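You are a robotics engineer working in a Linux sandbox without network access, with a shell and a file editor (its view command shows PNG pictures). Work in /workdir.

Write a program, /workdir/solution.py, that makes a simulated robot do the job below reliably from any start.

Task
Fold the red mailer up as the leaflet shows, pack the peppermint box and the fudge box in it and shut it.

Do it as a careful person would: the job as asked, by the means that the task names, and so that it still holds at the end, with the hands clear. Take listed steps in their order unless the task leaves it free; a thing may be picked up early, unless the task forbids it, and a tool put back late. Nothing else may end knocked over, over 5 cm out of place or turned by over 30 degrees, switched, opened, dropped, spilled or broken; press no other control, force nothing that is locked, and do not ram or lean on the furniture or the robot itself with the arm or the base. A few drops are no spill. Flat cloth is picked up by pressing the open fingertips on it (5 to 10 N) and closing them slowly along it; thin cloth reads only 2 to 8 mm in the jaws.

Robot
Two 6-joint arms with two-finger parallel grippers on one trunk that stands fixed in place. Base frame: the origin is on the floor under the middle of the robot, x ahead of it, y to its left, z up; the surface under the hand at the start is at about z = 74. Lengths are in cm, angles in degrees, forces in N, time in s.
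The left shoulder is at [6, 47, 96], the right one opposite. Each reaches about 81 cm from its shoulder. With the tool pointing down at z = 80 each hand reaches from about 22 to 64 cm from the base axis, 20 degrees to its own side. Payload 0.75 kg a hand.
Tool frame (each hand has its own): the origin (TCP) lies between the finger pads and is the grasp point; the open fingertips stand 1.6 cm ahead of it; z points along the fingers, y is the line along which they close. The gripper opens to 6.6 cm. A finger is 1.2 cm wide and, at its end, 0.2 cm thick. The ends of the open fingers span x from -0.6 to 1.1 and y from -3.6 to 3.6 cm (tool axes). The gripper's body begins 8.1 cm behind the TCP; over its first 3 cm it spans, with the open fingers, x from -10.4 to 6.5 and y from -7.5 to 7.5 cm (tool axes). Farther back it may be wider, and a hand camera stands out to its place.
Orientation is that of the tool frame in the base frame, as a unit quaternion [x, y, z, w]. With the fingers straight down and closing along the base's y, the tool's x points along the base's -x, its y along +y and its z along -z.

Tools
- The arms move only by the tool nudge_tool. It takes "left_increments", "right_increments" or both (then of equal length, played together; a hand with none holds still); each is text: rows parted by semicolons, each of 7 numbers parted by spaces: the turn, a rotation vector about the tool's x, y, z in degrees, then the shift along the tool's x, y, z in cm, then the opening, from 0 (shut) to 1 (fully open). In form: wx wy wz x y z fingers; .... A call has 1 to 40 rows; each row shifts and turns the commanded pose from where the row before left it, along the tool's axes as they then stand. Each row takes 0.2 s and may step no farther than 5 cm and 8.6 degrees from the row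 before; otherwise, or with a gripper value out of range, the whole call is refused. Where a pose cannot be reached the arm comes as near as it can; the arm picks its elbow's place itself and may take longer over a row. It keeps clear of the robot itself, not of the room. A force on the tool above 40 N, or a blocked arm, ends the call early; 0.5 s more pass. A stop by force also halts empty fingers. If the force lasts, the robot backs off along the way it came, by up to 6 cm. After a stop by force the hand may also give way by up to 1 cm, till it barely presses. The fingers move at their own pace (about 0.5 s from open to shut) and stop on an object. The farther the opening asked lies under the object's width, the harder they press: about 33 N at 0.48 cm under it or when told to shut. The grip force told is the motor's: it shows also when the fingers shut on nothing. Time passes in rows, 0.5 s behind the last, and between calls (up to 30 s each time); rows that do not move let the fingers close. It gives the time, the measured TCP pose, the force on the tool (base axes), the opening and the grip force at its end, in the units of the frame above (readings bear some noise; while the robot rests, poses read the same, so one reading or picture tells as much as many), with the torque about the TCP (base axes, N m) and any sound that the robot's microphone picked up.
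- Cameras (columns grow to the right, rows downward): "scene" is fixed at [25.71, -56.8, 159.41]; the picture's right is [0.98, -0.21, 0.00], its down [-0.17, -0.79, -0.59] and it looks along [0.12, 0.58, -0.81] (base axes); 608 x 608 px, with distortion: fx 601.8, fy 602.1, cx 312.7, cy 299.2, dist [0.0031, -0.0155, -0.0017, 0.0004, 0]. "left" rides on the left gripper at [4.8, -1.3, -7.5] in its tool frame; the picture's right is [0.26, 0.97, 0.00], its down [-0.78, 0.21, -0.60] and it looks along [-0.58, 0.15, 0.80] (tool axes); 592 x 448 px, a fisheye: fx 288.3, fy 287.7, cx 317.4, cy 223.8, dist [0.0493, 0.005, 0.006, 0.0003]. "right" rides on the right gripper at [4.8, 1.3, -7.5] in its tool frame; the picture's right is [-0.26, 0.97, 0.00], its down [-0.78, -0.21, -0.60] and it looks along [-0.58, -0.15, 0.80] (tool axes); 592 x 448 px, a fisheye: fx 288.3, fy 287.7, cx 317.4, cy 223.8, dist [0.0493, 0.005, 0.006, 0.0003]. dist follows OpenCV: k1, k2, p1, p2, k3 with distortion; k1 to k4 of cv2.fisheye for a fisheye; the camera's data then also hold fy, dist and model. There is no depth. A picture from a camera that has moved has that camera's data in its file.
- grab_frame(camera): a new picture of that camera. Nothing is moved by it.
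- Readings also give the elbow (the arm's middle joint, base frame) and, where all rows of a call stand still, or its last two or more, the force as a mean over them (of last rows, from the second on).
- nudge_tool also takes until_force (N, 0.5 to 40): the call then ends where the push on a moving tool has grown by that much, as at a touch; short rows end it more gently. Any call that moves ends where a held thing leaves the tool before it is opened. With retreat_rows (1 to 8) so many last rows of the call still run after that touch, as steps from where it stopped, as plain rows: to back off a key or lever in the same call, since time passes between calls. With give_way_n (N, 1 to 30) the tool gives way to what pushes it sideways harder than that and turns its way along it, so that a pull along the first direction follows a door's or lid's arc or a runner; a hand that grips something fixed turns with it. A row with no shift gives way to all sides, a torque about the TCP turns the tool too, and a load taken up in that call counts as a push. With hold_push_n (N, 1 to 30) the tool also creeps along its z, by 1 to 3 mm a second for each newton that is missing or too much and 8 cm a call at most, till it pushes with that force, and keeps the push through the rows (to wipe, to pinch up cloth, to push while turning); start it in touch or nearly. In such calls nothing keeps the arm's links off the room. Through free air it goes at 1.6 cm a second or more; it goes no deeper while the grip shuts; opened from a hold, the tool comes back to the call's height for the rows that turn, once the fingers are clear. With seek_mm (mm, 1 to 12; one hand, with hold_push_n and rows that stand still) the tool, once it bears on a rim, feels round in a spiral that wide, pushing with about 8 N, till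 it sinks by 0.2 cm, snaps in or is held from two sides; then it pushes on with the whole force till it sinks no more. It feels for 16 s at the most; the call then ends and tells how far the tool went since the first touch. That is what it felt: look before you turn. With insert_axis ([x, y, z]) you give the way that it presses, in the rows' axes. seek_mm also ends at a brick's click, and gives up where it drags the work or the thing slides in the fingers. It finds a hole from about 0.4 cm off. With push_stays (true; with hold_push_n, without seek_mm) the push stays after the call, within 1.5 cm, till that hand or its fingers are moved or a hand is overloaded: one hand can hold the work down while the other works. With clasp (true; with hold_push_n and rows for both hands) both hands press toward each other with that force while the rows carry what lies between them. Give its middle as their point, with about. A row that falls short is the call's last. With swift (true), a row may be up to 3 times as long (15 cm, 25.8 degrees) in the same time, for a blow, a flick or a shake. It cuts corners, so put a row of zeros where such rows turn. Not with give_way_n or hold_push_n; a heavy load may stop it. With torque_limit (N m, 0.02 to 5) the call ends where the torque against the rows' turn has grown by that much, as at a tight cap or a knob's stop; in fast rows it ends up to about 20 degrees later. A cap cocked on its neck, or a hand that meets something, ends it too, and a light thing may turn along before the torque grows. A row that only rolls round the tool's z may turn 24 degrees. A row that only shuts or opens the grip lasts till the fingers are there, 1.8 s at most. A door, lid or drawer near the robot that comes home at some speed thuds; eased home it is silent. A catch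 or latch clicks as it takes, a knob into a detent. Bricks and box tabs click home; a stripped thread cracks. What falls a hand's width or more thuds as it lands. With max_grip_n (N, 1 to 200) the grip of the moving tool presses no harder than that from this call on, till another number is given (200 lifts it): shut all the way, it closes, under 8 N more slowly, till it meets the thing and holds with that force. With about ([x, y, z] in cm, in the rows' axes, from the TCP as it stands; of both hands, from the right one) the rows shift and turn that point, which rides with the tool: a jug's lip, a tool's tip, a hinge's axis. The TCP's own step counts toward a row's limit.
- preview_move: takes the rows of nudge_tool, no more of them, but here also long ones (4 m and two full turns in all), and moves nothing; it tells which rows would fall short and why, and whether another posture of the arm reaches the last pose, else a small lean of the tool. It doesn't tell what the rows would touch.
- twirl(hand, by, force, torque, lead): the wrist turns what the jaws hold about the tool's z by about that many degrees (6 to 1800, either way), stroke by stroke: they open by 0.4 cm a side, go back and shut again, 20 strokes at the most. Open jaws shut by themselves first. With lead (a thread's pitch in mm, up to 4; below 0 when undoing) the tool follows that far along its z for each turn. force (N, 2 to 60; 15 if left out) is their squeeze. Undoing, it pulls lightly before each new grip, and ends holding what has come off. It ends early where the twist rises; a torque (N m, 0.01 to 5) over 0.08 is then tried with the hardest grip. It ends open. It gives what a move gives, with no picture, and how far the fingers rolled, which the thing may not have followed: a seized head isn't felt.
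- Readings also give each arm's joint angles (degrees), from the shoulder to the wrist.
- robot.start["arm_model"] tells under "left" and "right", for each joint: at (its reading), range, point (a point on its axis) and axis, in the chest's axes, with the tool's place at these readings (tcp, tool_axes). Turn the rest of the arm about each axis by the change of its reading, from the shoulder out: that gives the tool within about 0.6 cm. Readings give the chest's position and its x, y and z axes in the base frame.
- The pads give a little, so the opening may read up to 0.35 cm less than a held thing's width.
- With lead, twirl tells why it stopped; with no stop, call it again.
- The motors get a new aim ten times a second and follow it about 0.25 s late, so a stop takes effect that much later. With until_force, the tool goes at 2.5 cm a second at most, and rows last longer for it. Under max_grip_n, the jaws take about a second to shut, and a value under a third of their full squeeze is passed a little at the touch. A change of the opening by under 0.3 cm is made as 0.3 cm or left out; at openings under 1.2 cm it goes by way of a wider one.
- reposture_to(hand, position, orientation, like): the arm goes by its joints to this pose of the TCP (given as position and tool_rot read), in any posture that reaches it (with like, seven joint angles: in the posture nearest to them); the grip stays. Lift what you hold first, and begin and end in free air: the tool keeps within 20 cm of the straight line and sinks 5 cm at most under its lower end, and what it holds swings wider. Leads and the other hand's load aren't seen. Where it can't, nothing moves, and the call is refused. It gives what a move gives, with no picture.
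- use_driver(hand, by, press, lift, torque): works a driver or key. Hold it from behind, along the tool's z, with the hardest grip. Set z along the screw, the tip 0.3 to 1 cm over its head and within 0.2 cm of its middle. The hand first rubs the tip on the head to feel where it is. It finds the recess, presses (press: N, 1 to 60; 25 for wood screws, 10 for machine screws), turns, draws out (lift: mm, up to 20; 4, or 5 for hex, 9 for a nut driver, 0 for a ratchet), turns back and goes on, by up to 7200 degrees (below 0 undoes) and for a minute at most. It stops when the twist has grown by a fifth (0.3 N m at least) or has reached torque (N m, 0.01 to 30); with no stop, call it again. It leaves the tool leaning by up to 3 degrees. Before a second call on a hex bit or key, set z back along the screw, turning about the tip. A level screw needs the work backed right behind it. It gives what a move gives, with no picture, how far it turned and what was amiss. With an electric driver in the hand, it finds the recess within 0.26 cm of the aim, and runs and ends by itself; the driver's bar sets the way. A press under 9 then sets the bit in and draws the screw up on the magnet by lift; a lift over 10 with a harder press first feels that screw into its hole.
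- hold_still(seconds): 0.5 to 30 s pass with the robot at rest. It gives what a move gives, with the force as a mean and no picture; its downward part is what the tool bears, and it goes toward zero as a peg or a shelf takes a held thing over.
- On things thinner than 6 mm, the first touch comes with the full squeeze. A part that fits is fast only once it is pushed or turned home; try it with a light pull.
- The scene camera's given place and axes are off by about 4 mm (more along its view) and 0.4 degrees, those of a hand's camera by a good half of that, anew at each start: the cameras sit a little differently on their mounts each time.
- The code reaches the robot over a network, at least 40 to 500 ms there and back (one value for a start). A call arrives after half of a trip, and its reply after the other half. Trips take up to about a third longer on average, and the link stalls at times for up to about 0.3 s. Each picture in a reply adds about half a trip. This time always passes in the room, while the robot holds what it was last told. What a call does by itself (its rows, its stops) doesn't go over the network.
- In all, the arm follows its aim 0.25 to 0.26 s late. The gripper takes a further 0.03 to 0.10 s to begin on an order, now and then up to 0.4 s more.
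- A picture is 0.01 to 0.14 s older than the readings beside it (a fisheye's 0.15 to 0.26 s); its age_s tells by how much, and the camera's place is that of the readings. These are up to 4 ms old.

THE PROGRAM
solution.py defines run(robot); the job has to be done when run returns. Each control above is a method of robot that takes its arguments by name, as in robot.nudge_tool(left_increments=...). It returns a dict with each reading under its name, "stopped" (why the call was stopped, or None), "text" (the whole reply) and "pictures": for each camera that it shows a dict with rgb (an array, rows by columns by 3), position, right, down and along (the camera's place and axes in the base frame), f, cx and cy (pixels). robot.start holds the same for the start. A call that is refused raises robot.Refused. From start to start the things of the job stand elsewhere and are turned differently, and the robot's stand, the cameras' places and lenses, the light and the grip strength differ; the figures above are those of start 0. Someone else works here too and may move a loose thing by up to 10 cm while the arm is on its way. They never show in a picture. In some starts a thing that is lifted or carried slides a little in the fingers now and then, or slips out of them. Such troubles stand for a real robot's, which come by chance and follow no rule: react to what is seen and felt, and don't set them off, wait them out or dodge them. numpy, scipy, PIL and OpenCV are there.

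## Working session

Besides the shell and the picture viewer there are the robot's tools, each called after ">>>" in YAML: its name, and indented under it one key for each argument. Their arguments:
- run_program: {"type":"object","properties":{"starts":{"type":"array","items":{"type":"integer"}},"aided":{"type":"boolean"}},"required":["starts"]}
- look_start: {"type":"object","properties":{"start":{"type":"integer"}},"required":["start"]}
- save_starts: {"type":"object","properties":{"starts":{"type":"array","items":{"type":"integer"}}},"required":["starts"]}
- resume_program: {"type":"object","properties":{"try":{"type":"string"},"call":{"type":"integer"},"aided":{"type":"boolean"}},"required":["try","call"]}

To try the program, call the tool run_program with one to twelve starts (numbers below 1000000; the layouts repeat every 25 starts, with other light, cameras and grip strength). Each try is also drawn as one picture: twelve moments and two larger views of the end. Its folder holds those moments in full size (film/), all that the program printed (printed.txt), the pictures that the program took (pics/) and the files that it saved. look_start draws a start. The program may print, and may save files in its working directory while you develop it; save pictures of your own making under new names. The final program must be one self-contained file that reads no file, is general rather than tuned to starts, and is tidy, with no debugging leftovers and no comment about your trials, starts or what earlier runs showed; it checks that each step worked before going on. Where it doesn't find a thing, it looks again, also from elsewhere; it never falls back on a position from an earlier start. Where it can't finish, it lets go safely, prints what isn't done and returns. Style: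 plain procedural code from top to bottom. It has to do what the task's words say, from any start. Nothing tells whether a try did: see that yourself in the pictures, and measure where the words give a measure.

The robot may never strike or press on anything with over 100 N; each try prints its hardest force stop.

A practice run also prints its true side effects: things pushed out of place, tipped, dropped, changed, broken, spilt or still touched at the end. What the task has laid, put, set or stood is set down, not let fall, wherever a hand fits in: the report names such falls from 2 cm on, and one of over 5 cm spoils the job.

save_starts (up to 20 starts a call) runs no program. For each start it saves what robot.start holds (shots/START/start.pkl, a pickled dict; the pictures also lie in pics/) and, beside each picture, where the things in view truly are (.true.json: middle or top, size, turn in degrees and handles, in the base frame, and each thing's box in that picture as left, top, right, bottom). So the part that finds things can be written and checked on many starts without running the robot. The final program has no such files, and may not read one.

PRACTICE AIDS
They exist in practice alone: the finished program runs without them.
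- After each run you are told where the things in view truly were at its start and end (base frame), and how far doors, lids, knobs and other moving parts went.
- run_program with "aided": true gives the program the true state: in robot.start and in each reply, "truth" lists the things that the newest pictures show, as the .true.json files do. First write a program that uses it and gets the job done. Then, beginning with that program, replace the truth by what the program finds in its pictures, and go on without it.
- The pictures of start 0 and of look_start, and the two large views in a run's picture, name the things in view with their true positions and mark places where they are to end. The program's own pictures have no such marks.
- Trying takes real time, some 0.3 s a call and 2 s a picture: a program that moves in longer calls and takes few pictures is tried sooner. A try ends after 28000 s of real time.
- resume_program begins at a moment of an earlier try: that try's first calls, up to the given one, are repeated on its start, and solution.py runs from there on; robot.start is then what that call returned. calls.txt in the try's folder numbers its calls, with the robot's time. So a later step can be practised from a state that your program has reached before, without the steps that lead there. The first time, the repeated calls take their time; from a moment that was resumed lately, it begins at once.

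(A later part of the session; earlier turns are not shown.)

```bash
cd /workdir && cat src/e_sweets.py; grep -v '^posture' runs/063_start11/log.txt | cut -c1-190 | tail -75
```

```text
# ---------------------------------------------------------------- the boxes of sweets
# Size of each box, and of its green part from the top down: a label, or the whole box.
SWEETS = {'peppermint box': ((13.5, 4.8, 1.7), (8.6, 2.6, 0)), 'fudge box': ((10.5, 5.2, 1.8), (10.5, 5.2, 1.8))}
PACKING_PLACE = A([39.5, 0, 0])
TIP_HEIGHT = 0.4


def rays(cam, uv):
    """Directions, in the camera's axes, of picture places."""
    xy = (uv - [cam['cx'], cam['cy']]) / [cam['f'], cam['fy']]
    r = np.linalg.norm(xy, axis=1) + 1e-9
    a, d = np.arctan(r), cam['dist']
    if cam['model'] == 'fisheye':
        for _ in range(8):
            a = r / (1 + a ** 2 * (d[0] + a ** 2 * (d[1] + a ** 2 * (d[2] + a ** 2 * d[3]))))
    return np.column_stack([xy * (np.sin(a) / r)[:, None], np.cos(a)])


def green_shapes(view):
    rgb = cv2.GaussianBlur(view['rgb'].astype(np.float32), (0, 0), 0.8)
    green = (rgb[..., 1] - np.maximum(rgb[..., 0], rgb[..., 2])) / (rgb[..., 1] + 20) > 0.13
    green = cv2.morphologyEx(green.astype(np.uint8), cv2.MORPH_CLOSE, np.ones((9, 9)))
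    shapes = cv2.findContours(green, cv2.RETR_EXTERNAL, cv2.CHAIN_APPROX_SIMPLE)[0]
    return [cv2.convexHull(shape)[:, 0].astype(float) for shape in shapes if cv2.contourArea(shape) > 30]


def sight(name, views, origin, axes, span):
    """The best sighting of a box lying within a span of a plane's origin: how far off its size is, and its place."""
    (_, _, height), (length, breadth, depth) = SWEETS[name]
    best = np.inf, None
    for view in views:
        p, R = camera_pose(view)
        p, R = axes.T @ (p - origin), axes.T @ R
        for shape in green_shapes(view):
            ways = rays(view, shape) @ R.T
            if ways[:, 2].max() > -0.15:
                continue
            area, plan = cv2.intersectConvexConvex(*[(p + ways * (z - p[2]) / ways[:, 2:])[:, :2].astype(np.float32)
                                                     for z in (height, height - depth - 0.01)])
            if area < 3:
                continue
            (x, y), sides, angle = cv2.minAreaRect(plan)
            angle = (angle + 90 * (sides[1] > sides[0])) * RAD
            ends = A([(u, v, 0) for u in (-6, -5.5, -5, 5, 5.5, 6) for v in np.linspace(-1.5, 1.5, 7)])
            red = sample(view['red'], pixels(view, (ends @ rz(angle).T + [x, y, height] - p) @ R))
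            striped = 0.15 < np.mean(np.nan_to_num(red) > 0.25) < 0.8
            miss = abs(max(sides) / length - 1) + abs(min(sides) / breadth - 1) + 0.5 * (depth == 0 and not striped)
            if miss < best[0] and abs(x) < span[0] and abs(y) < span[1]:
                best = miss, A([x, y, angle])
    return best


def sight_on_table(name, views):
    miss, place = sight(name, views, A([45, 0, S['origin'][2]]), np.eye(3), (30, 62))
    return miss, None if place is None else place + [45, 0, 0]


def search_for(name):
    """Looks over both sides of the table, from several places, till a box is seen."""
    for x, y, roll in ((28, 35, 0), (36, 42, 45), (42, 28, -40), (44, 36, 100), (30, 18, 0)):
        move_together({hand: [from_base((x, SIDE[hand] * y, 20), leaning(hand, 0, 0, roll), 1)] for hand in HANDS},
                      step=3.5, squeeze=200)
        miss, place = sight_on_table(name, look('scene', *HANDS))
        if miss < 0.45:
            return place
    raise Trouble('the %s is not to be seen' % name)


def ease(hand, st):
    """How well a stance suits the arm: below 0 it is out of reach or too near the robot's platform."""
    try:
        q = motor_angles(hand, *st[:2])
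    except Trouble:
        return -9
    corners = A([(x, y, -9.7) for x in (-3, 3) for y in (-7.5, 7.5)] + [(-10.4, 0, -10), (6.5, 0, -9)])
    corners = (corners @ st[1].T + st[0]) @ S['axes'].T + S['origin']
    room = np.maximum(corners[:, 0] - 17, corners[:, 2] - 83).min() - 2.3
    return min(room / 4, (HIGHEST - q).min() / 0.15 - 0.2, (q - LOWEST).min() / 0.15 - 0.5, 1)


def sweet_grip(hand, place):
    """The tool axes that suit best to take a box across its width: in the base frame and in the box's own."""
    options = []
    for flip in (0, np.pi):
        for along in (0, 15, -15, 30, -30):
            for across in (0, 9, -9):
                R = rz(place[2] + flip) @ rx(across * RAD) @ ry(along * RAD) @ DOWN
                room = min(ease(hand, from_base((*place[:2], z), R, 1)) for z in (0.5, 9))
                options.append((min(room, 0.7) - abs(along) / 50 - abs(across) / 20 - 5 * (room < 0), along, R))
    score, along, R = max(options, key=lambda option: option[0])
    if score < -4:
        raise Trouble('a box of sweets is out of reach')
    return R, ry(along * RAD) @ DOWN


def holds(hand, name):
    return -0.7 < width(hand) - SWEETS[name][0][1] < 0.35


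def grasp(hand, name, place):
    """Takes a box that lies at a place and lifts it a little; tells whether it came along."""
    R, S['held'] = sweet_grip(hand, place)
    grip = from_base((*place[:2], TIP_HEIGHT + JAW * abs(R[2, 1])), R, 1)
    move(hand, shifted(grip, 8 * UP), shifted(grip, 3 * UP))
    settle(hand, tries=2)
    move(hand, grip, step=0.5)
    if where(hand)[0][2] > grip[0][2] + 0.6:
        return False
    set_grip(hand, 0)
    state('gripped', [hand])
    return holds(hand, name) and move(hand, shifted(grip, 3 * UP, opening=0), step=0.8) and holds(hand, name)


def pick_up(name):
    """Finds a box, takes it and lifts it; returns the hand that holds it."""
    place = S['sweets'].pop(name, None)
    for attempt in range(10):
        if place is None:
            place = search_for(name)
        hand = HANDS[int(place[1] < 0)]
        R = sweet_grip(hand, place)[0]
        move(hand, from_base(A([*place[:2], 10]) + 2.5 * R[:, 0] * [1, 1, 0], R, 1), step=3.5)
        settle(hand)
        miss, seen = sight_on_table(name, look(hand))
        note('sight', name, '%.2f' % miss, seen)
        if miss < 0.25 and np.linalg.norm(seen[:2] - place[:2]) < 2.5 and abs(np.sin(seen[2] - place[2])) < 0.3:
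            if tried(grasp, hand, name, seen):
                return hand
            note('RETRY grasp')
            set_grip(hand, 1)
            move(hand, shifted(aimed(hand), 7 * UP))
        place = seen if miss < 0.25 or miss < 1 and attempt % 2 == 0 else None
    raise Trouble('the %s could not be picked up' % name)


def holding(hand, point, tilt=0):
    """The stance that has the held box's underside at a point, its length along v and its far side tilted up."""
    options = [stance(point + TIP_HEIGHT * box[:, 2], box @ S['held'])
               for box in (ry(-tilt * RAD) @ rz(SIDE[hand] * turn * RAD) for turn in (-90, 90))]
    return options[0] if ease(hand, options[0]) > 0 else options[1]


def set_aside(hand, name):
    """Sets the held box down far out on the hand's own side; tells whether it got there."""
    spot = (49, SIDE[hand] * 42)
    there = holding(hand, from_base((*spot, 0), DOWN, 0)[0])
    done = holds(hand, name) and move(hand, shifted(there, 2.5 * UP), step=2)
    if done:
        settle(hand, tries=1)
        done = move(hand, there, step=0.4)
    set_grip(hand, 1)
    state('parked %s' % done, [hand])
    if done:
        S['sweets'][name] = A([*spot, mailer_place()[2] + np.pi / 2])
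    stand_by(hand)
    return done


def in_the_way(name):
    if name not in S['sweets']:
        S['sweets'][name] = search_for(name)
    (length, breadth, _), (x, y, angle) = SWEETS[name][0], S['sweets'][name]
    rim = A([(u, v, 0) for u in np.linspace(-0.5, 0.5, 7) * length for v in (-breadth / 2, breadth / 2)])
    rim = rim @ rz(angle).T + [x, y, 0]
    return x < 28 or np.any(np.abs(rim[:, 1]) < np.where(rim[:, 0] < 48, 32, 19))


def clear_room():
    """Moves the boxes out of the room that the folding needs."""
    for name in SWEETS:
        for attempt in range(6):
            if in_the_way(name):
                set_aside(pick_up(name), name)
        if in_the_way(name):
            raise Trouble('the %s could not be moved aside' % name)


def slid_in_hand(hand, name):
    """How far the held box's middle is from the fingers; None if it does not lie square in them."""
    point, R = where(hand)[:2]
    box = R @ S['held'].T
    origin = S['origin'] + S['axes'] @ (point - TIP_HEIGHT * box[:, 2])
    miss, seen = sight(name, look(hand), origin, S['axes'] @ box, (3.5, 2))
    note('in hand', '%.2f' % miss, seen)
    return seen[0] * box[:, 0] if miss < 0.35 else None


def lay_in(hand, name, floor, only_if_square):
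    """Lays the held box in the mailer, leaning back to pass between the front wall and the upright lid."""
    tilt, u = np.interp(floor, [0.3, 2], [24, 21]), np.interp(floor, [0.3, 2], [2.3, 1.6])
    if not move(hand, holding(hand, A([u - 2, SIDE[hand] * 27, 3]), tilt / 2), step=2):
        return
    fetch(other(hand), BESIDE, PACKING_PLACE, 2)
    there = holding(hand, A([u, 0, floor + 1.25]), tilt)
    over = shifted(there, [-1, 0, 7.7 - floor])
    if not (holds(hand, name) and move(hand, shifted(over, [-1, SIDE[hand] * 19, 0]), over, step=2)):
        return
    settle(hand, tries=2)
    slid = slid_in_hand(hand, name)
    state('over', [hand])
    if slid is not None:
        there, over = shifted(there, -slid), shifted(over, -slid)
    elif only_if_square:
        return
    if move(hand, over, shifted(there, [-0.4, 0, 3.5]), shifted(there, 2 * UP), there, step=0.6):
        state('down', [hand])
        set_grip(hand, (SWEETS[name][0][1] + 0.45) / (2 * JAW))
    state('opened', [hand])
    move(hand, shifted(aimed(hand), 2.5 * UP), shifted(over, 0, opening=aimed(hand)[2]), step=0.8)


def take_back(hand, name):
    """Carries a box that could not be laid in out over the side wall and sets it down."""
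    here = aimed(hand)
    if abs(here[0][1]) < 20:
        above = shifted(here, [-0.5, 0, 9.5 - here[0][2]])
        move(hand, above, shifted(above, [-1, SIDE[hand] * 20 - here[0][1], 0]), step=2)
    set_aside(hand, name)


def is_packed(hand, name, floor):
    views = locate([hand], OVER_FRONT, ('lid',))
    miss, seen = sight(name, views, S['origin'] + floor * UP, S['axes'], (5, 8))
    note('packed', '%.2f' % miss, seen)
    stand_by(*HANDS)
    return miss < 1


def pack(name, floor):
    """Packs a box on a floor of some height: the mailer's own, or the box under it."""
    for attempt in range(6):
        hand = pick_up(name)
        tried(lay_in, hand, name, floor, attempt < 2)
        if aimed(hand)[2] == 0 and holds(hand, name):
            take_back(hand, name)
        elif is_packed(hand, name, floor):
            return
        note('RETRY pack')
    raise Trouble('the %s could not be packed' % name)


closed M(0.4,-0.3,0.2,y0,t0) lbe=100 |r 8.4,-13.3,0.3 e0.1,-1.1,0.1 f21 w2.55 
arc M(0.4,-0.2,0.2,y0,t0) lbe=100 rbe=58 |r 8.4,-11.5,4.6 e0.0,-0.0,0.4 f15 
pushed M(0.4,-0.2,0.2,y0,t0) lbe=100 rbe=172 |l 8.4,3.1,0.5 e0.1,0.2,-0.1 f15 |r 8.5,-3.8,1.9 e0.2,0.0,0.3 f15 
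fit 0.95 [32.4 -4.1 -0.8] M(0.2,-0.3,y-0) 
== ear2 done, call 146, t=261 M(0.2,-0.3,0.2,y-0,t0) lbe=100 rbe=100 |l 4.8,13.0,13.9 e-0.1,0.2,-0.1 f14 |r 4.7,-13.1,14.3 e0.0,0.1,0.3 f7 w6.37 
pinched M(0.3,-0.5,0.2,y-0,t0) lbe=100 rbe=90 |l -4.3,2.6,0.6 e0.1,-0.1,-0.1 f12 |r 8.6,-9.7,3.0 e-0.1,-0.2,0.1 f7 w0.18 
raised M(0.3,-0.6,0.7,y-0,t6) B=79 F=6 lbe=100 rbe=91 |l -4.3,2.6,0.7 e0.1,-0.2,0.1 f14 |r 3.4,-9.7,4.3 e0.2,-0.2,0.9 f5 w0.18 
tipped 44 M(1.7,-0.3,4.6,y-0,t41) B=39 F=1 L=2 lbe=100 rbe=89 |l -10.6,1.2,15.0 e0.2,-0.2,0.1 f6 |r 8.7,-9.5,3.7 e-0.1,-0.0,0.9 f24 w0.18 
pinched M(1.6,-0.2,4.4,y-0,t41) B=38 F=17 L=2 rbe=88 |l -4.6,1.2,10.7 e0.6,-0.2,0.1 f5 w0.23 |r 8.7,-9.5,3.6 e-0.1,0.0,0.9 f17 w0.18 
carried M(1.5,-0.4,0.6,y0,t5) B=27 F=139 lbe=100 lfe=-5 rbe=89 rfe=-5 |l -2.3,1.1,2.9 e0.2,-0.3,0.6 f20 w0.21 |r 5.5,-35.9,12.4 e0.1,-0.1,0.6 f11 
carried M(0.5,0.0,0.4,y0,t2) B=32 F=86 lbe=100 lfe=-1 rbe=89 rfe=-1 |l -5.6,1.4,3.7 e0.2,-0.0,-0.2 f18 w0.18 |r -0.6,-32.2,12.8 e0.1,-0.2,1.0 f3 
== front done, call 184, t=402 M(0.2,-0.3,0.4,y0,t2) B=33 F=86 lbe=100 lfe=-1 rbe=89 rfe=-1 |l -5.8,0.9,4.0 e-0.0,-0.2,-0.0 f3 w0.18 |r -0.6,-32.2,12.8 e0.2,-0.2,1.1 f3 
fit 0.57 [36.5  2.2  9.4] M(-0.3,-0.6,y1) F=90/85 B=31/33
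swept M(-0.2,-0.7,0.6,y2,t4) B=34 F=83 lbe=100 lfe=-1 rbe=89 rfe=131 |l -6.2,0.5,4.4 e0.1,-0.4,0.4 f6 w0.18 |r -4.4,-6.7,3.7 e0.7,-0.2,0.7 f13 
clamped M(0.0,-0.5,0.6,y3,t4) B=34 F=83 lbe=100 lfe=-1 rbe=89 rfe=172 |l -6.1,0.5,4.4 e0.2,-0.4,0.4 f5 w0.19 |r -5.4,-6.5,3.3 e0.0,0.0,0.3 f9 w0.73 
fit 0.82 [36.1  2.2 12.7] M(0.3,-0.6,y-1) F=90/84 B=29/34
pinched M(0.3,-0.8,0.6,y-1,t4) B=34 F=84 lbe=91 lfe=-1 lw=1 rbe=89 rfe=172 |l 7.0,9.4,3.9 e-0.1,-0.0,-0.0 f20 w0.18 |r -5.3,-6.4,3.3 e0.1,-0.2,0.3 f3 w0.72 
back upright M(0.4,-0.9,0.7,y-1,t3) B=92 F=86 lbe=91 lfe=-1 lw=1 rbe=89 rfe=172 |l 3.1,9.3,3.3 e0.0,-0.2,0.3 f7 w0.18 |r -5.3,-6.5,3.3 e0.1,-0.3,0.3 f2 w0.72 
fit 0.93 [36.4  1.9 13.1] M(0.3,-0.4,y-1) F=81/79 B=88/89
== back done, call 213, t=453 M(0.3,-0.4,0.2,y-1,t0) B=89 F=79 lbe=91 lfe=-1 lw=1 rfe=104 |l 2.9,9.6,3.2 e0.0,-0.2,0.2 f6 w0.18 |r -4.9,-15.3,12.8 e-0.2,-0.5,-0.2 f12 
fit 0.77 [36.7  2.  11.8] M(-0.0,-0.5,y0) F=81/79 B=88/89
seen (0, 0, 0) M(-0.0,-0.5,0.2,y0,t0) B=89 F=79 lbe=90 lfe=-1 lw=1 rbe=89 rfe=104 |l 2.4,9.6,3.2 e0.0,-0.2,0.1 f5 w0.18 |r -6.1,-13.3,16.1 e-0.0,-0.1,0.1 f6 
under M(0.3,-0.5,1.2,y1,t4) B=88 lbe=90 lfe=-1 lo=2 lt=1 lw=1 rfe=104 ro=2 |l 2.6,9.9,3.7 e0.3,-0.1,0.4 f12 w0.19 |r -2.3,-19.7,2.7 e-0.3,-0.1,-0.9 f8 
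pushed M(0.3,-0.7,0.4,y1,t2) B=88 lbe=90 lfe=-1 lt=1 lw=1 rfe=104 ri=12 ro=91 rt=19 |l 2.6,9.5,3.5 e0.3,-0.3,0.4 f8 w0.18 |r -2.1,-6.4,11.3 e0.2,-0.2,-0.5 f18 
fit 0.76 [36.7  1.9 11.8] M(0.0,-0.5,y0) F=81/79 B=88/88
seen (48, 5, 3) M(0.0,-0.5,0.2,y0,t1) B=88 F=79 lbe=91 lfe=-1 lt=1 lw=1 ri=1 rt=8 |l 2.6,9.5,3.4 e0.2,-0.4,0.3 f4 w0.18 |r -5.9,-12.8,15.2 e0.0,0.2,-0.8 f6 
rolled M(0.0,-0.5,0.2,y0,t0) B=88 lbe=91 lfe=-1 lw=1 rbe=96 rfe=93 ri=91 ro=90 rt=63 |l 2.6,9.6,3.2 e0.2,-0.3,0.2 f2 w0.18 |r 0.0,-9.9,1.7 e0.0,0.3,0.2 f16 
ODD 242 {'stopped in row 1 (right hand)': 'the held thing left the tool; the commanded pose is now the measured one'}
drawn M(0.1,-0.3,0.2,y-1,t0) B=88 F=81 lbe=92 lfe=-1 lw=1 rbe=90 rfe=90 ri=120 ro=90 rt=57 |l 2.7,9.8,3.3 e0.0,0.0,0.0 f6 w0.18 |r -0.2,-9.3,0.8 e-0.2,-0.1,-0.4 f19 
pinched g16 M(0.1,-0.4,0.2,y0,t0) B=88 F=81 lbe=92 lfe=-1 lw=1 rbe=90 rfe=90 ri=120 ro=90 rt=60 |l 2.7,9.8,3.3 e0.0,0.0,0.0 f3 w0.18 |r -0.2,-9.4,0.9 e-0.2,0.0,-0.3 f14 w0.84 
stroked 0 M(-0.0,-0.3,0.2,y-1,t0) B=88 F=81 lbe=92 lfe=-1 lw=1 rbe=90 rfe=90 ri=119 ro=90 rt=61 |l 2.7,9.7,3.3 e-0.0,-0.0,0.0 f3 w0.18 |r -0.3,-9.5,0.7 e-0.1,-0.0,-0.1 f15 w0.85 
stroked 0 M(-0.0,-0.3,0.2,y-1,t0) B=88 F=82 lbe=92 lfe=-1 lw=1 rbe=90 rfe=90 ri=117 ro=90 rt=62 |l 2.7,9.7,3.3 e-0.0,-0.0,0.0 f2 w0.18 |r -0.3,-9.5,0.7 e-0.0,-0.0,-0.0 f19 w0.85 
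stroked 0 M(-0.0,-0.3,0.2,y-1,t0) B=88 F=82 lbe=92 lfe=-1 lw=1 rbe=90 rfe=90 ri=115 ro=90 rt=65 |l 2.7,9.7,3.3 e-0.0,-0.0,0.0 f2 w0.18 |r -0.3,-9.5,0.6 e0.0,0.0,-0.1 f24 w0.85 
stroked 0 M(-0.0,-0.3,0.2,y-1,t0) B=88 F=82 lbe=92 lfe=-1 lw=1 rbe=90 rfe=90 ri=112 ro=90 rt=67 |l 2.7,9.7,3.3 e-0.0,-0.0,0.0 f2 w0.18 |r -0.3,-9.5,0.5 e-0.0,-0.0,-0.1 f24 w0.85 
released M(0.2,-0.6,0.2,y1,t0) B=87 lbe=90 lfe=-1 lw=1 rbe=90 rfe=88 ri=71 ro=52 rt=36 |l 2.7,9.6,3.3 e-0.0,-0.1,0.0 f2 w0.18 |r 0.0,-9.2,8.8 e-0.3,0.3,-0.2 f9 
fit 0.93 [36.7  1.7 13.9] M(0.2,-0.3,y-1) F=81/82 B=88/87
seen (52, 36, 72) M(0.2,-0.3,0.2,y-1,t0) B=87 F=82 lbe=90 lfe=-1 lw=1 ri=71 rt=36 |l 3.0,9.8,3.3 e-0.0,-0.1,0.1 f1 w0.18 |r -6.6,-12.4,16.3 e-0.1,0.1,0.3 f9 
rolled M(0.1,-0.3,0.2,y-1,t0) B=87 lbe=91 lfe=-1 lw=1 rbe=90 rfe=88 ri=70 ro=52 rt=36 |l 3.0,9.8,3.3 e-0.0,-0.1,0.1 f1 w0.18 |r 0.2,-10.2,1.5 e0.2,0.0,0.0 f9 
drawn M(0.3,-0.0,0.1,y-1,t0) B=87 lbe=92 lfe=-1 lw=1 rbe=90 rfe=88 ri=81 ro=63 rt=18 |l 3.2,10.0,3.3 e0.1,0.1,0.0 f2 w0.18 |r 0.6,-9.5,1.6 e0.6,-0.3,0.4 f18 w4.98 
pinched g11 M(0.3,-0.0,0.2,y-1,t0) B=87 lbe=92 lfe=-1 lw=1 rbe=90 rfe=88 ri=80 ro=61 rt=22 |l 3.2,9.9,3.3 e0.1,0.1,0.0 f1 w0.18 |r 0.5,-9.8,1.5 e0.5,-0.4,0.3 f15 w5.02 
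stroked 0 M(0.3,-0.0,0.1,y-1,t0) B=87 lbe=92 lfe=-1 lw=1 rbe=90 rfe=88 ri=78 ro=48 rt=36 |l 3.2,10.0,3.3 e0.1,0.1,0.0 f2 w0.18 |r 0.5,-11.0,0.5 e-0.0,-1.2,-1.0 f13 w4.96 
released M(-0.2,-1.9,3.7,y-2,t14) B=88 lbe=86 lfe=-1 lo=2 lt=8 lw=1 rbe=90 rfe=88 ri=82 ro=50 rt=16 |l 2.7,8.9,4.3 e-0.3,-0.9,1.1 f11 w0.51 |r -0.0,-11.2,7.3 e-0.3,-0.2,-1.7 f19 w4.88 
fit 0.69 [37.2  1.  16.8] M(0.2,-0.2,y-1) F=81/82 B=88/83
seen (52, 36, 72) M(0.2,-0.2,0.4,y-1,t3) B=83 F=82 lbe=87 lfe=-1 lw=1 ri=71 rt=27 |l 3.2,10.1,3.8 e-0.1,-0.5,0.6 f4 w0.18 |r -6.8,-12.0,16.1 e0.1,-0.1,0.1 f13 
rolled M(0.4,0.0,0.3,y-1,t1) B=84 lbe=87 lfe=-1 lw=1 rbe=90 rfe=89 ri=70 ro=52 rt=36 |l 3.3,10.4,3.6 e0.0,-0.2,0.4 f3 w0.18 |r 0.1,-10.1,1.5 e0.1,0.1,0.0 f7 
drawn M(0.5,0.2,0.2,y0,t0) B=85 lbe=88 lfe=-1 lw=1 rbe=90 rfe=89 ri=80 ro=61 rt=21 |l 3.3,10.5,3.5 e0.0,-0.0,0.3 f4 w0.18 |r 0.4,-9.6,1.4 e0.4,-0.4,0.2 f13 w4.90 
pinched g11 M(0.4,0.2,0.2,y0,t0) B=85 lbe=87 lfe=-1 lw=1 rbe=90 rfe=89 ri=79 ro=59 rt=23 |l 3.3,10.5,3.5 e0.1,-0.0,0.2 f4 w0.18 |r 0.3,-9.7,1.4 e0.3,-0.2,0.2 f14 w4.94 
stroked 0 M(0.4,0.3,0.2,y-1,t0) B=85 lbe=88 lfe=-1 lw=1 rbe=90 rfe=89 ri=79 ro=48 rt=35 |l 3.4,10.6,3.5 e0.1,0.1,0.2 f4 w0.18 |r 0.3,-10.7,0.6 e-0.0,-1.0,-0.8 f14 w4.93 
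released M(-0.0,-1.4,3.7,y-1,t13) B=86 lbe=84 li=3 lo=2 lt=8 lw=1 rbe=90 rfe=89 ri=81 ro=49 rt=17 |l 3.0,9.6,4.4 e-0.3,-0.9,1.1 f9 w0.50 |r -0.2,-10.7,7.3 e-0.5,-0.0,-1.7 f17 w4.87 
fit 0.75 [37.5  0.8 19.4] M(0.2,-0.2,y-1) F=81/82 B=88/81
seen (52, 36, 72) M(0.2,-0.2,0.4,y-1,t2) B=81 F=82 lbe=85 lw=1 rfe=89 ri=71 rt=27 |l 3.4,10.2,3.8 e-0.1,-0.4,0.6 f4 w0.18 |r -6.8,-12.5,16.0 e0.1,-0.1,-0.0 f12 
RETRY roll_side_again the right arm cannot take the posture needed
fit 0.78 [37.6  0.9 20. ] M(0.2,-0.3,y-1) F=81/82 B=88/82
seen (52, 36, 72) M(0.3,-0.2,0.3,y-1,t2) B=82 F=82 lbe=84 lw=1 rfe=89 ri=71 rt=27 |l 3.4,10.2,3.7 e-0.1,-0.3,0.5 f3 w0.18 |r -6.6,-13.2,15.8 e-0.4,-0.2,-0.2 f9 
RETRY roll_side_again the right arm cannot take the posture needed
fit 0.78 [37.6  0.9 20.2] M(0.2,-0.2,y-1) F=81/82 B=88/82
seen (52, 36, 72) M(0.2,-0.2,0.3,y-1,t1) B=82 F=82 lbe=84 lw=1 rfe=89 ri=71 rt=27 |l 3.4,10.2,3.7 e-0.1,-0.3,0.4 f4 w0.18 |r -6.2,-12.9,15.8 e-0.1,0.1,-0.2 f6 
RETRY roll_side_again the right arm cannot take the posture needed
fit 0.76 [37.6  1.  20.5] M(0.2,-0.3,y-1) F=81/82 B=88/82
seen (52, 36, 72) M(0.2,-0.3,0.3,y-1,t1) B=82 F=82 lbe=84 lw=1 ri=71 rt=27 |l 3.5,10.2,3.6 e-0.1,-0.2,0.4 f3 w0.18 |r -6.0,-13.0,16.0 e-0.0,0.0,0.0 f6 
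RETRY roll_side_again the right arm cannot take the posture needed
fit 0.70 [37.6  1.  20.6] M(0.2,-0.3,y-2) F=81/82 B=88/82
seen (52, 36, 72) M(0.2,-0.3,0.2,y-2,t1) B=82 F=82 lbe=84 lw=1 ri=71 rt=27 |l 3.5,10.2,3.6 e-0.1,-0.2,0.3 f3 w0.18 |r -6.1,-13.0,15.9 e-0.1,-0.1,-0.1 f8 
RETRY roll_side_again the right arm cannot take the posture needed
fit 0.69 [37.6  1.  20.7] M(0.2,-0.2,y-2) F=81/82 B=88/82
seen (52, 36, 72) M(0.2,-0.2,0.2,y-2,t1) B=82 F=82 lbe=84 lw=1 ri=71 rt=27 |l 3.5,10.2,3.5 e-0.1,-0.2,0.3 f2 w0.18 |r -6.0,-13.0,16.0 e0.1,-0.0,-0.0 f7 
RETRY roll_side_again the right arm cannot take the posture needed
fit 0.69 [37.6  1.  20.8] M(0.2,-0.2,y-2) F=81/82 B=88/82
seen (52, 36, 72) M(0.2,-0.2,0.2,y-2,t0) B=82 F=82 lbe=84 lw=1 rfe=89 ri=71 rt=27 |l 3.5,10.2,3.5 e-0.1,-0.2,0.3 f2 w0.18 |r -6.1,-13.0,15.7 e-0.1,-0.0,-0.3 f4 
RETRY roll_side_again the right arm cannot take the posture needed
fit 0.67 [37.6  1.  21. ] M(0.3,-0.2,y-2) F=81/82 B=88/82
seen (52, 36, 72) M(0.3,-0.2,0.2,y-2,t0) B=82 F=82 lbe=84 lw=1 ri=71 rt=27 |l 3.6,10.2,3.5 e-0.1,-0.2,0.2 f2 w0.18 |r -5.9,-12.9,16.1 e0.1,0.1,0.1 f7 
RETRY roll_side_again the right arm cannot take the posture needed
TROUBLE side1 the right side wall does not lock
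at trouble M(0.3,-0.2,0.2,y-2,t0) B=82 F=82 lbe=84 lw=1 ri=71 |l 3.6,10.2,3.5 e-0.1,-0.2,0.2 f2 w0.18 |r -6.4,-17.0,21.9 e0.4,-0.1,0.3 f15 
```

```bash
cd /workdir && for s in 7 3 0 13 16 8; do echo "## $s"; awk '/== back done/{f=1} /== side1 done/{f=0} f' runs/063_start$s/log.txt | grep -E '^(==|rolled|drawn|pinched g|stroked|released|pressed|HEARD|seen \(9|ODD)' | sed -E 's/(lbe|lfe|lw|lt|lo|li)=-?[0-9]+ //g; s/\|l [^|]*//' | cut -c1-150 | head -16; done
```

```text
## 7
== back done, call 238, t=512 M(0.2,-0.3,0.5,y-0,t3) B=89 F=84 rbe=88 rfe=104 |r -5.0,-14.8,13.1 e-0.2,-0.2,0.1 f11 
rolled M(0.1,-0.1,0.4,y-0,t2) B=88 rbe=94 rfe=93 ri=70 ro=90 rt=85 |r 0.3,-9.9,1.8 e0.3,0.3,0.3 f8 
ODD 266 {'stopped in row 1 (right hand)': 'the held thing left the tool; the commanded pose is now the measured one'}
drawn M(0.3,0.1,0.4,y-0,t2) B=88 F=82 rbe=90 rfe=90 ri=107 ro=90 rt=70 |r 0.3,-9.3,1.1 e0.3,-0.1,-0.1 f16 
pinched g16 M(0.2,-0.0,0.4,y-0,t2) B=88 F=82 rbe=90 rfe=90 ri=110 ro=90 rt=70 |r 0.3,-9.5,1.1 e0.3,0.0,-0.1 f15 w0.86 
stroked 0 M(0.2,-0.0,0.3,y-0,t1) B=88 F=82 rbe=90 rfe=90 ri=108 ro=90 rt=72 |r 0.3,-9.5,0.9 e0.0,-0.0,-0.1 f21 w0.86 
stroked 0 M(0.1,-0.0,0.3,y-0,t1) B=88 F=82 rbe=90 rfe=90 ri=105 ro=90 rt=75 |r 0.4,-9.5,0.8 e0.1,0.0,-0.1 f25 w0.86 
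stroked 0 M(0.1,-0.0,0.3,y1,t1) B=88 F=83 rbe=90 rfe=90 ri=103 ro=90 rt=77 |r 0.4,-9.5,0.6 e-0.0,0.0,-0.2 f28 w0.86 
released M(0.2,-0.0,0.3,y-0,t2) B=87 rbe=90 rfe=90 ri=103 ro=90 rt=76 |r 0.0,-9.7,8.0 e-0.3,-0.3,-1.0 f9 
seen (90, 88, 92) M(0.1,-0.1,0.3,y-1,t2) B=86 F=83 rfe=90 rt=76 |r -6.0,-13.0,15.5 e0.1,-0.0,-0.5 f15 
HEARD 295 click, click
pressed 2 M(0.1,-0.0,0.3,y-1,t1) B=87 rbe=90 rfe=90 ri=99 ro=90 rt=80 |r -0.7,-9.5,7.0 e0.0,-0.0,-0.0 f17 
pressed 2 M(0.1,-0.0,0.3,y-1,t1) B=87 rbe=90 rfe=90 ri=98 ro=90 rt=82 |r -0.7,-9.5,7.0 e0.0,-0.0,-0.0 f21 
seen (90, 88, 92) M(0.1,-0.1,0.3,y-1,t2) B=86 F=84 rfe=90 rt=82 |r -6.0,-12.9,16.3 e0.0,0.1,0.3 f15 
## 3
== back done, call 250, t=480 M(0.1,0.7,0.1,y1,t0) B=88 F=82 rfe=104 |r -4.2,-15.3,13.2 e-0.0,-0.2,0.2 f11 
rolled M(-0.3,0.6,0.2,y3,t0) B=87 rbe=95 rfe=93 ri=77 ro=90 rt=78 |r 0.2,-10.1,1.6 e0.2,0.1,0.1 f15 
ODD 279 {'stopped in row 1 (right hand)': 'the held thing left the tool; the commanded pose is now the measured one'}
drawn M(-0.0,0.8,0.2,y2,t0) B=86 F=82 rbe=90 rfe=90 ri=107 ro=90 rt=70 |r 0.1,-9.2,1.1 e0.1,-0.0,-0.1 f12 
pinched g20 M(0.1,0.8,0.2,y3,t0) B=86 F=82 rbe=90 rfe=90 ri=111 ro=90 rt=69 |r 0.2,-9.4,1.1 e0.2,0.1,-0.1 f14 w0.86 
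stroked 0 M(-0.0,0.8,0.2,y3,t0) B=87 F=82 rbe=90 rfe=90 ri=110 ro=90 rt=70 |r 0.2,-9.4,1.1 e0.0,-0.0,-0.1 f16 w0.86 
stroked 0 M(-0.0,0.8,0.2,y3,t0) B=87 F=82 rbe=90 rfe=90 ri=109 ro=90 rt=71 |r 0.2,-9.5,1.0 e-0.0,-0.0,-0.0 f18 w0.86 
stroked 0 M(-0.0,0.8,0.2,y3,t0) B=86 F=83 rbe=90 rfe=90 ri=108 ro=90 rt=72 |r 0.2,-9.4,1.0 e0.0,0.0,-0.0 f22 w0.86 
stroked 0 M(-0.0,0.8,0.2,y3,t0) B=86 F=83 rbe=90 rfe=90 ri=106 ro=90 rt=74 |r 0.2,-9.4,1.0 e-0.0,-0.0,-0.0 f24 w0.86 
released M(0.2,0.8,0.2,y3,t0) B=86 rbe=90 rfe=90 ri=106 ro=90 rt=73 |r 0.4,-9.4,8.9 e0.1,-0.0,-0.1 f8 
seen (90, 88, 92) M(0.1,0.8,0.2,y0,t0) B=86 F=83 rfe=90 rt=73 |r -6.6,-12.7,16.1 e0.2,-0.0,0.1 f14 
pressed 0 M(-0.0,0.8,0.2,y0,t0) B=86 rbe=90 rfe=89 ri=101 ro=90 rt=78 |r -0.8,-9.4,6.8 e-0.0,-0.0,-0.1 f13 
HEARD 311 click, click
pressed 2 M(-0.1,0.7,0.2,y0,t0) B=86 rbe=90 rfe=90 ri=99 ro=90 rt=80 |r -0.8,-9.4,6.8 e-0.0,0.0,-0.1 f17 
seen (90, 88, 92) M(-0.0,0.8,0.2,y-0,t0) B=86 F=88 rfe=90 rt=80 |r -6.1,-12.7,16.1 e-0.0,0.2,0.1 f14 
## 0
== back done, call 220, t=479 M(-0.4,-0.3,0.1,y-0,t0) B=89 F=83 rfe=104 |r -4.4,-15.2,13.0 e-0.2,-0.1,0.0 f10 
rolled M(-0.5,-0.4,0.1,y0,t0) B=88 rbe=94 rfe=92 ri=72 ro=90 rt=84 |r 0.0,-10.0,1.6 e0.0,0.2,0.1 f13 
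ODD 247 {'stopped in row 1 (right hand)': 'the held thing left the tool; the commanded pose is now the measured one'}
ODD 248 {'stopped in row 1 (right hand)': 'the held thing left the tool; the commanded pose is now the measured one'}
drawn M(-0.3,-0.1,0.2,y0,t0) B=88 F=83 rbe=90 rfe=90 ri=107 ro=90 rt=70 |r 0.1,-9.2,1.1 e0.1,-0.0,-0.1 f9 
pinched g8 M(-0.3,-0.1,0.2,y0,t0) B=88 F=83 rbe=90 rfe=90 ri=110 ro=90 rt=70 |r 0.1,-9.4,1.0 e0.1,0.1,-0.2 f13 w0.88 
stroked 0 M(-0.3,-0.1,0.1,y0,t0) B=88 F=83 rbe=90 rfe=90 ri=106 ro=90 rt=74 |r 0.0,-9.4,0.7 e-0.1,-0.0,-0.4 f15 w0.89 
stroked 0 M(-0.3,-0.1,0.1,y0,t0) B=88 F=83 rbe=90 rfe=90 ri=105 ro=90 rt=75 |r 0.1,-9.4,0.6 e0.0,0.0,-0.0 f24 w0.88 
stroked 0 M(-0.3,-0.1,0.1,y0,t0) B=88 F=83 rbe=90 rfe=90 ri=105 ro=90 rt=75 |r 0.1,-9.4,0.6 e0.0,0.0,-0.0 f30 w0.88 
stroked 0 M(-0.3,-0.1,0.1,y0,t0) B=88 F=83 rbe=90 rfe=90 ri=105 ro=90 rt=75 |r 0.1,-9.4,0.6 e0.0,0.0,-0.0 f34 w0.88 
released M(-0.3,-0.2,0.2,y-1,t0) B=88 rbe=90 rfe=90 ri=105 ro=90 rt=74 |r 0.5,-9.3,8.7 e0.2,0.1,-0.3 f7 
seen (90, 88, 92) M(-0.6,-0.4,0.2,y-1,t0) B=88 F=83 rfe=90 rt=74 |r -5.9,-13.1,16.1 e0.2,0.1,0.1 f13 
HEARD 278 click, click
pressed 2 M(-0.6,-0.4,0.1,y-1,t0) B=88 rbe=90 rfe=90 ri=97 ro=90 rt=82 |r -1.1,-9.2,7.0 e-0.0,-0.1,-0.0 f19 
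pressed 2 M(-0.6,-0.4,0.1,y-1,t0) B=88 rbe=90 rfe=90 ri=96 ro=90 rt=83 |r -1.1,-9.2,7.0 e-0.0,-0.0,-0.0 f19 
seen (90, 88, 92) M(-0.6,-0.3,0.2,y-1,t0) B=88 F=88 rfe=90 rt=84 |r -5.9,-13.0,16.2 e0.1,-0.1,0.2 f13 
## 13
== back done, call 239, t=470 M(-0.8,-0.2,0.1,y-1,t0) B=88 F=82 rfe=104 |r -5.0,-15.1,13.1 e-0.2,-0.1,0.1 f13 
rolled M(-0.8,-0.1,0.1,y-1,t0) B=88 rbe=94 rfe=93 ri=72 ro=90 rt=81 |r 0.1,-9.8,2.0 e0.1,0.4,0.5 f10 
ODD 267 {'stopped in row 1 (right hand)': 'the held thing left the tool; the commanded pose is now the measured one'}
drawn M(-0.5,0.0,0.2,y-1,t0) B=88 F=83 rbe=90 rfe=90 ri=109 ro=90 rt=69 |r 0.2,-9.4,1.0 e0.2,-0.2,-0.2 f20 
pinched g12 M(-0.7,-0.2,0.2,y-1,t0) B=87 F=83 rbe=90 rfe=90 ri=110 ro=90 rt=70 |r 0.1,-9.5,1.0 e0.1,-0.0,-0.2 f19 w0.86 
stroked 0 M(-0.7,-0.2,0.2,y-1,t0) B=88 F=83 rbe=90 rfe=90 ri=107 ro=90 rt=73 |r 0.2,-9.6,1.0 e0.1,-0.0,-0.0 f17 w0.86 
stroked 0 M(-0.7,-0.2,0.2,y-1,t0) B=88 F=83 rbe=90 rfe=90 ri=104 ro=90 rt=76 |r 0.2,-9.6,0.9 e-0.0,-0.0,-0.0 f20 w0.86 
stroked 0 M(-0.7,-0.2,0.2,y-1,t0) B=88 F=83 rbe=90 rfe=90 ri=102 ro=90 rt=79 |r 0.2,-9.6,0.6 e-0.0,-0.0,-0.3 f21 w0.88 
released M(-0.5,-0.2,0.2,y0,t0) B=87 rbe=90 rfe=90 ri=102 ro=90 rt=77 |r 0.5,-10.0,8.6 e0.2,-0.4,-0.4 f9 
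seen (90, 88, 92) M(-0.8,-0.0,0.2,y-1,t0) B=87 F=83 rfe=90 rt=77 |r -6.5,-13.0,16.0 e0.1,-0.3,-0.0 f15 
HEARD 295 click, click
pressed 2 M(-0.8,-0.0,0.2,y-1,t0) B=87 rbe=90 rfe=90 ri=99 ro=90 rt=80 |r -0.9,-9.2,6.7 e-0.0,-0.0,-0.0 f12 
pressed 2 M(-0.8,-0.0,0.2,y-1,t0) B=87 rbe=90 rfe=90 ri=97 ro=90 rt=82 |r -0.9,-9.2,6.7 e0.0,0.0,-0.0 f19 
seen (90, 88, 92) M(-0.9,-0.0,0.2,y-1,t0) B=87 F=88 rfe=90 rt=83 |r -6.0,-13.0,16.3 e0.0,0.0,0.3 f15 
## 16
== back done, call 242, t=472 M(-0.6,0.9,0.1,y1,t0) B=88 F=82 rfe=104 |r -3.9,-15.4,12.7 e-0.2,-0.2,-0.3 f12 
rolled M(-0.6,0.9,0.1,y1,t0) B=88 rbe=94 rfe=93 ri=73 ro=90 rt=83 |r 0.1,-10.1,1.8 e0.1,0.2,0.3 f13 
drawn M(-0.6,0.9,0.1,y2,t0) B=88 F=83 rbe=90 rfe=90 ri=106 ro=90 rt=70 |r 0.2,-9.3,1.2 e0.2,-0.1,0.0 f18 
pinched g15 M(-0.6,0.8,0.2,y2,t0) B=88 F=83 rbe=90 rfe=90 ri=110 ro=90 rt=70 |r 0.2,-9.6,1.2 e0.2,-0.1,0.0 f9 w0.85 
stroked 0 M(-0.6,0.8,0.1,y2,t0) B=88 F=83 rbe=90 rfe=90 ri=109 ro=90 rt=72 |r 0.1,-9.6,1.2 e-0.0,-0.0,-0.1 f16 w0.85 
stroked 0 M(-0.6,0.8,0.1,y2,t0) B=88 F=83 rbe=90 rfe=90 ri=106 ro=90 rt=74 |r 0.1,-9.6,1.2 e-0.0,-0.0,-0.0 f18 w0.85 
stroked 0 M(-0.6,0.8,0.1,y2,t0) B=88 F=83 rbe=90 rfe=90 ri=104 ro=90 rt=76 |r 0.1,-9.6,1.1 e-0.0,-0.0,-0.0 f21 w0.85 
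stroked 0 M(-0.6,0.8,0.1,y2,t0) B=88 F=83 rbe=90 rfe=90 ri=101 ro=90 rt=80 |r 0.1,-9.6,1.1 e-0.0,0.0,-0.0 f24 w0.85 
HEARD 289 click, click
released M(-0.6,0.8,0.1,y2,t0) B=88 rbe=90 rfe=90 ri=100 ro=90 rt=79 |r 0.2,-9.6,8.6 e-0.1,-0.0,-0.4 f8 
seen (90, 88, 92) M(-0.8,1.0,0.1,y1,t0) B=88 F=88 rfe=90 rt=79 |r -6.3,-12.7,16.0 e0.0,0.1,0.0 f14 
pressed 2 M(-0.8,1.0,0.1,y1,t0) B=88 rbe=90 rfe=90 ri=98 ro=90 rt=82 |r -0.8,-9.3,6.8 e0.0,0.0,-0.0 f18 
pressed 2 M(-0.8,1.0,0.1,y1,t0) B=88 rbe=90 rfe=90 ri=95 ro=90 rt=85 |r -0.8,-9.3,6.8 e-0.0,-0.0,-0.1 f24 
seen (90, 88, 92) M(-0.7,1.0,0.1,y1,t0) B=88 F=88 rfe=90 rt=85 |r -6.1,-13.0,16.2 e0.1,-0.1,0.2 f12 
## 8
== back done, call 225, t=514 M(-0.5,-0.3,0.1,y-1,t0) B=88 F=81 rfe=104 |r -4.6,-15.2,12.8 e-0.0,-0.3,-0.2 f12 
rolled M(-0.5,-0.4,0.1,y-1,t0) B=87 rbe=94 rfe=92 ri=83 ro=90 rt=73 |r 0.2,-10.1,1.5 e0.2,0.1,0.0 f12 
drawn M(-0.3,-0.3,0.2,y-1,t0) B=87 F=82 rbe=90 rfe=90 ri=109 ro=90 rt=66 |r 0.2,-9.3,0.9 e0.2,-0.1,-0.3 f19 
pinched g9 M(-0.3,-0.3,0.2,y0,t0) B=87 F=82 rbe=90 rfe=90 ri=113 ro=90 rt=67 |r 0.2,-9.7,0.9 e0.2,-0.2,-0.3 f17 w0.87 
stroked 0 M(-0.4,-0.4,0.1,y0,t0) B=87 F=82 rbe=90 rfe=90 ri=111 ro=90 rt=69 |r 0.2,-9.7,0.4 e-0.0,-0.1,-0.5 f14 w0.87 
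released M(-0.0,-0.7,0.1,y2,t0) B=87 rbe=89 rfe=88 ri=67 ro=52 rt=39 |r 0.3,-9.9,8.4 e-0.0,-0.1,-0.6 f9 
```

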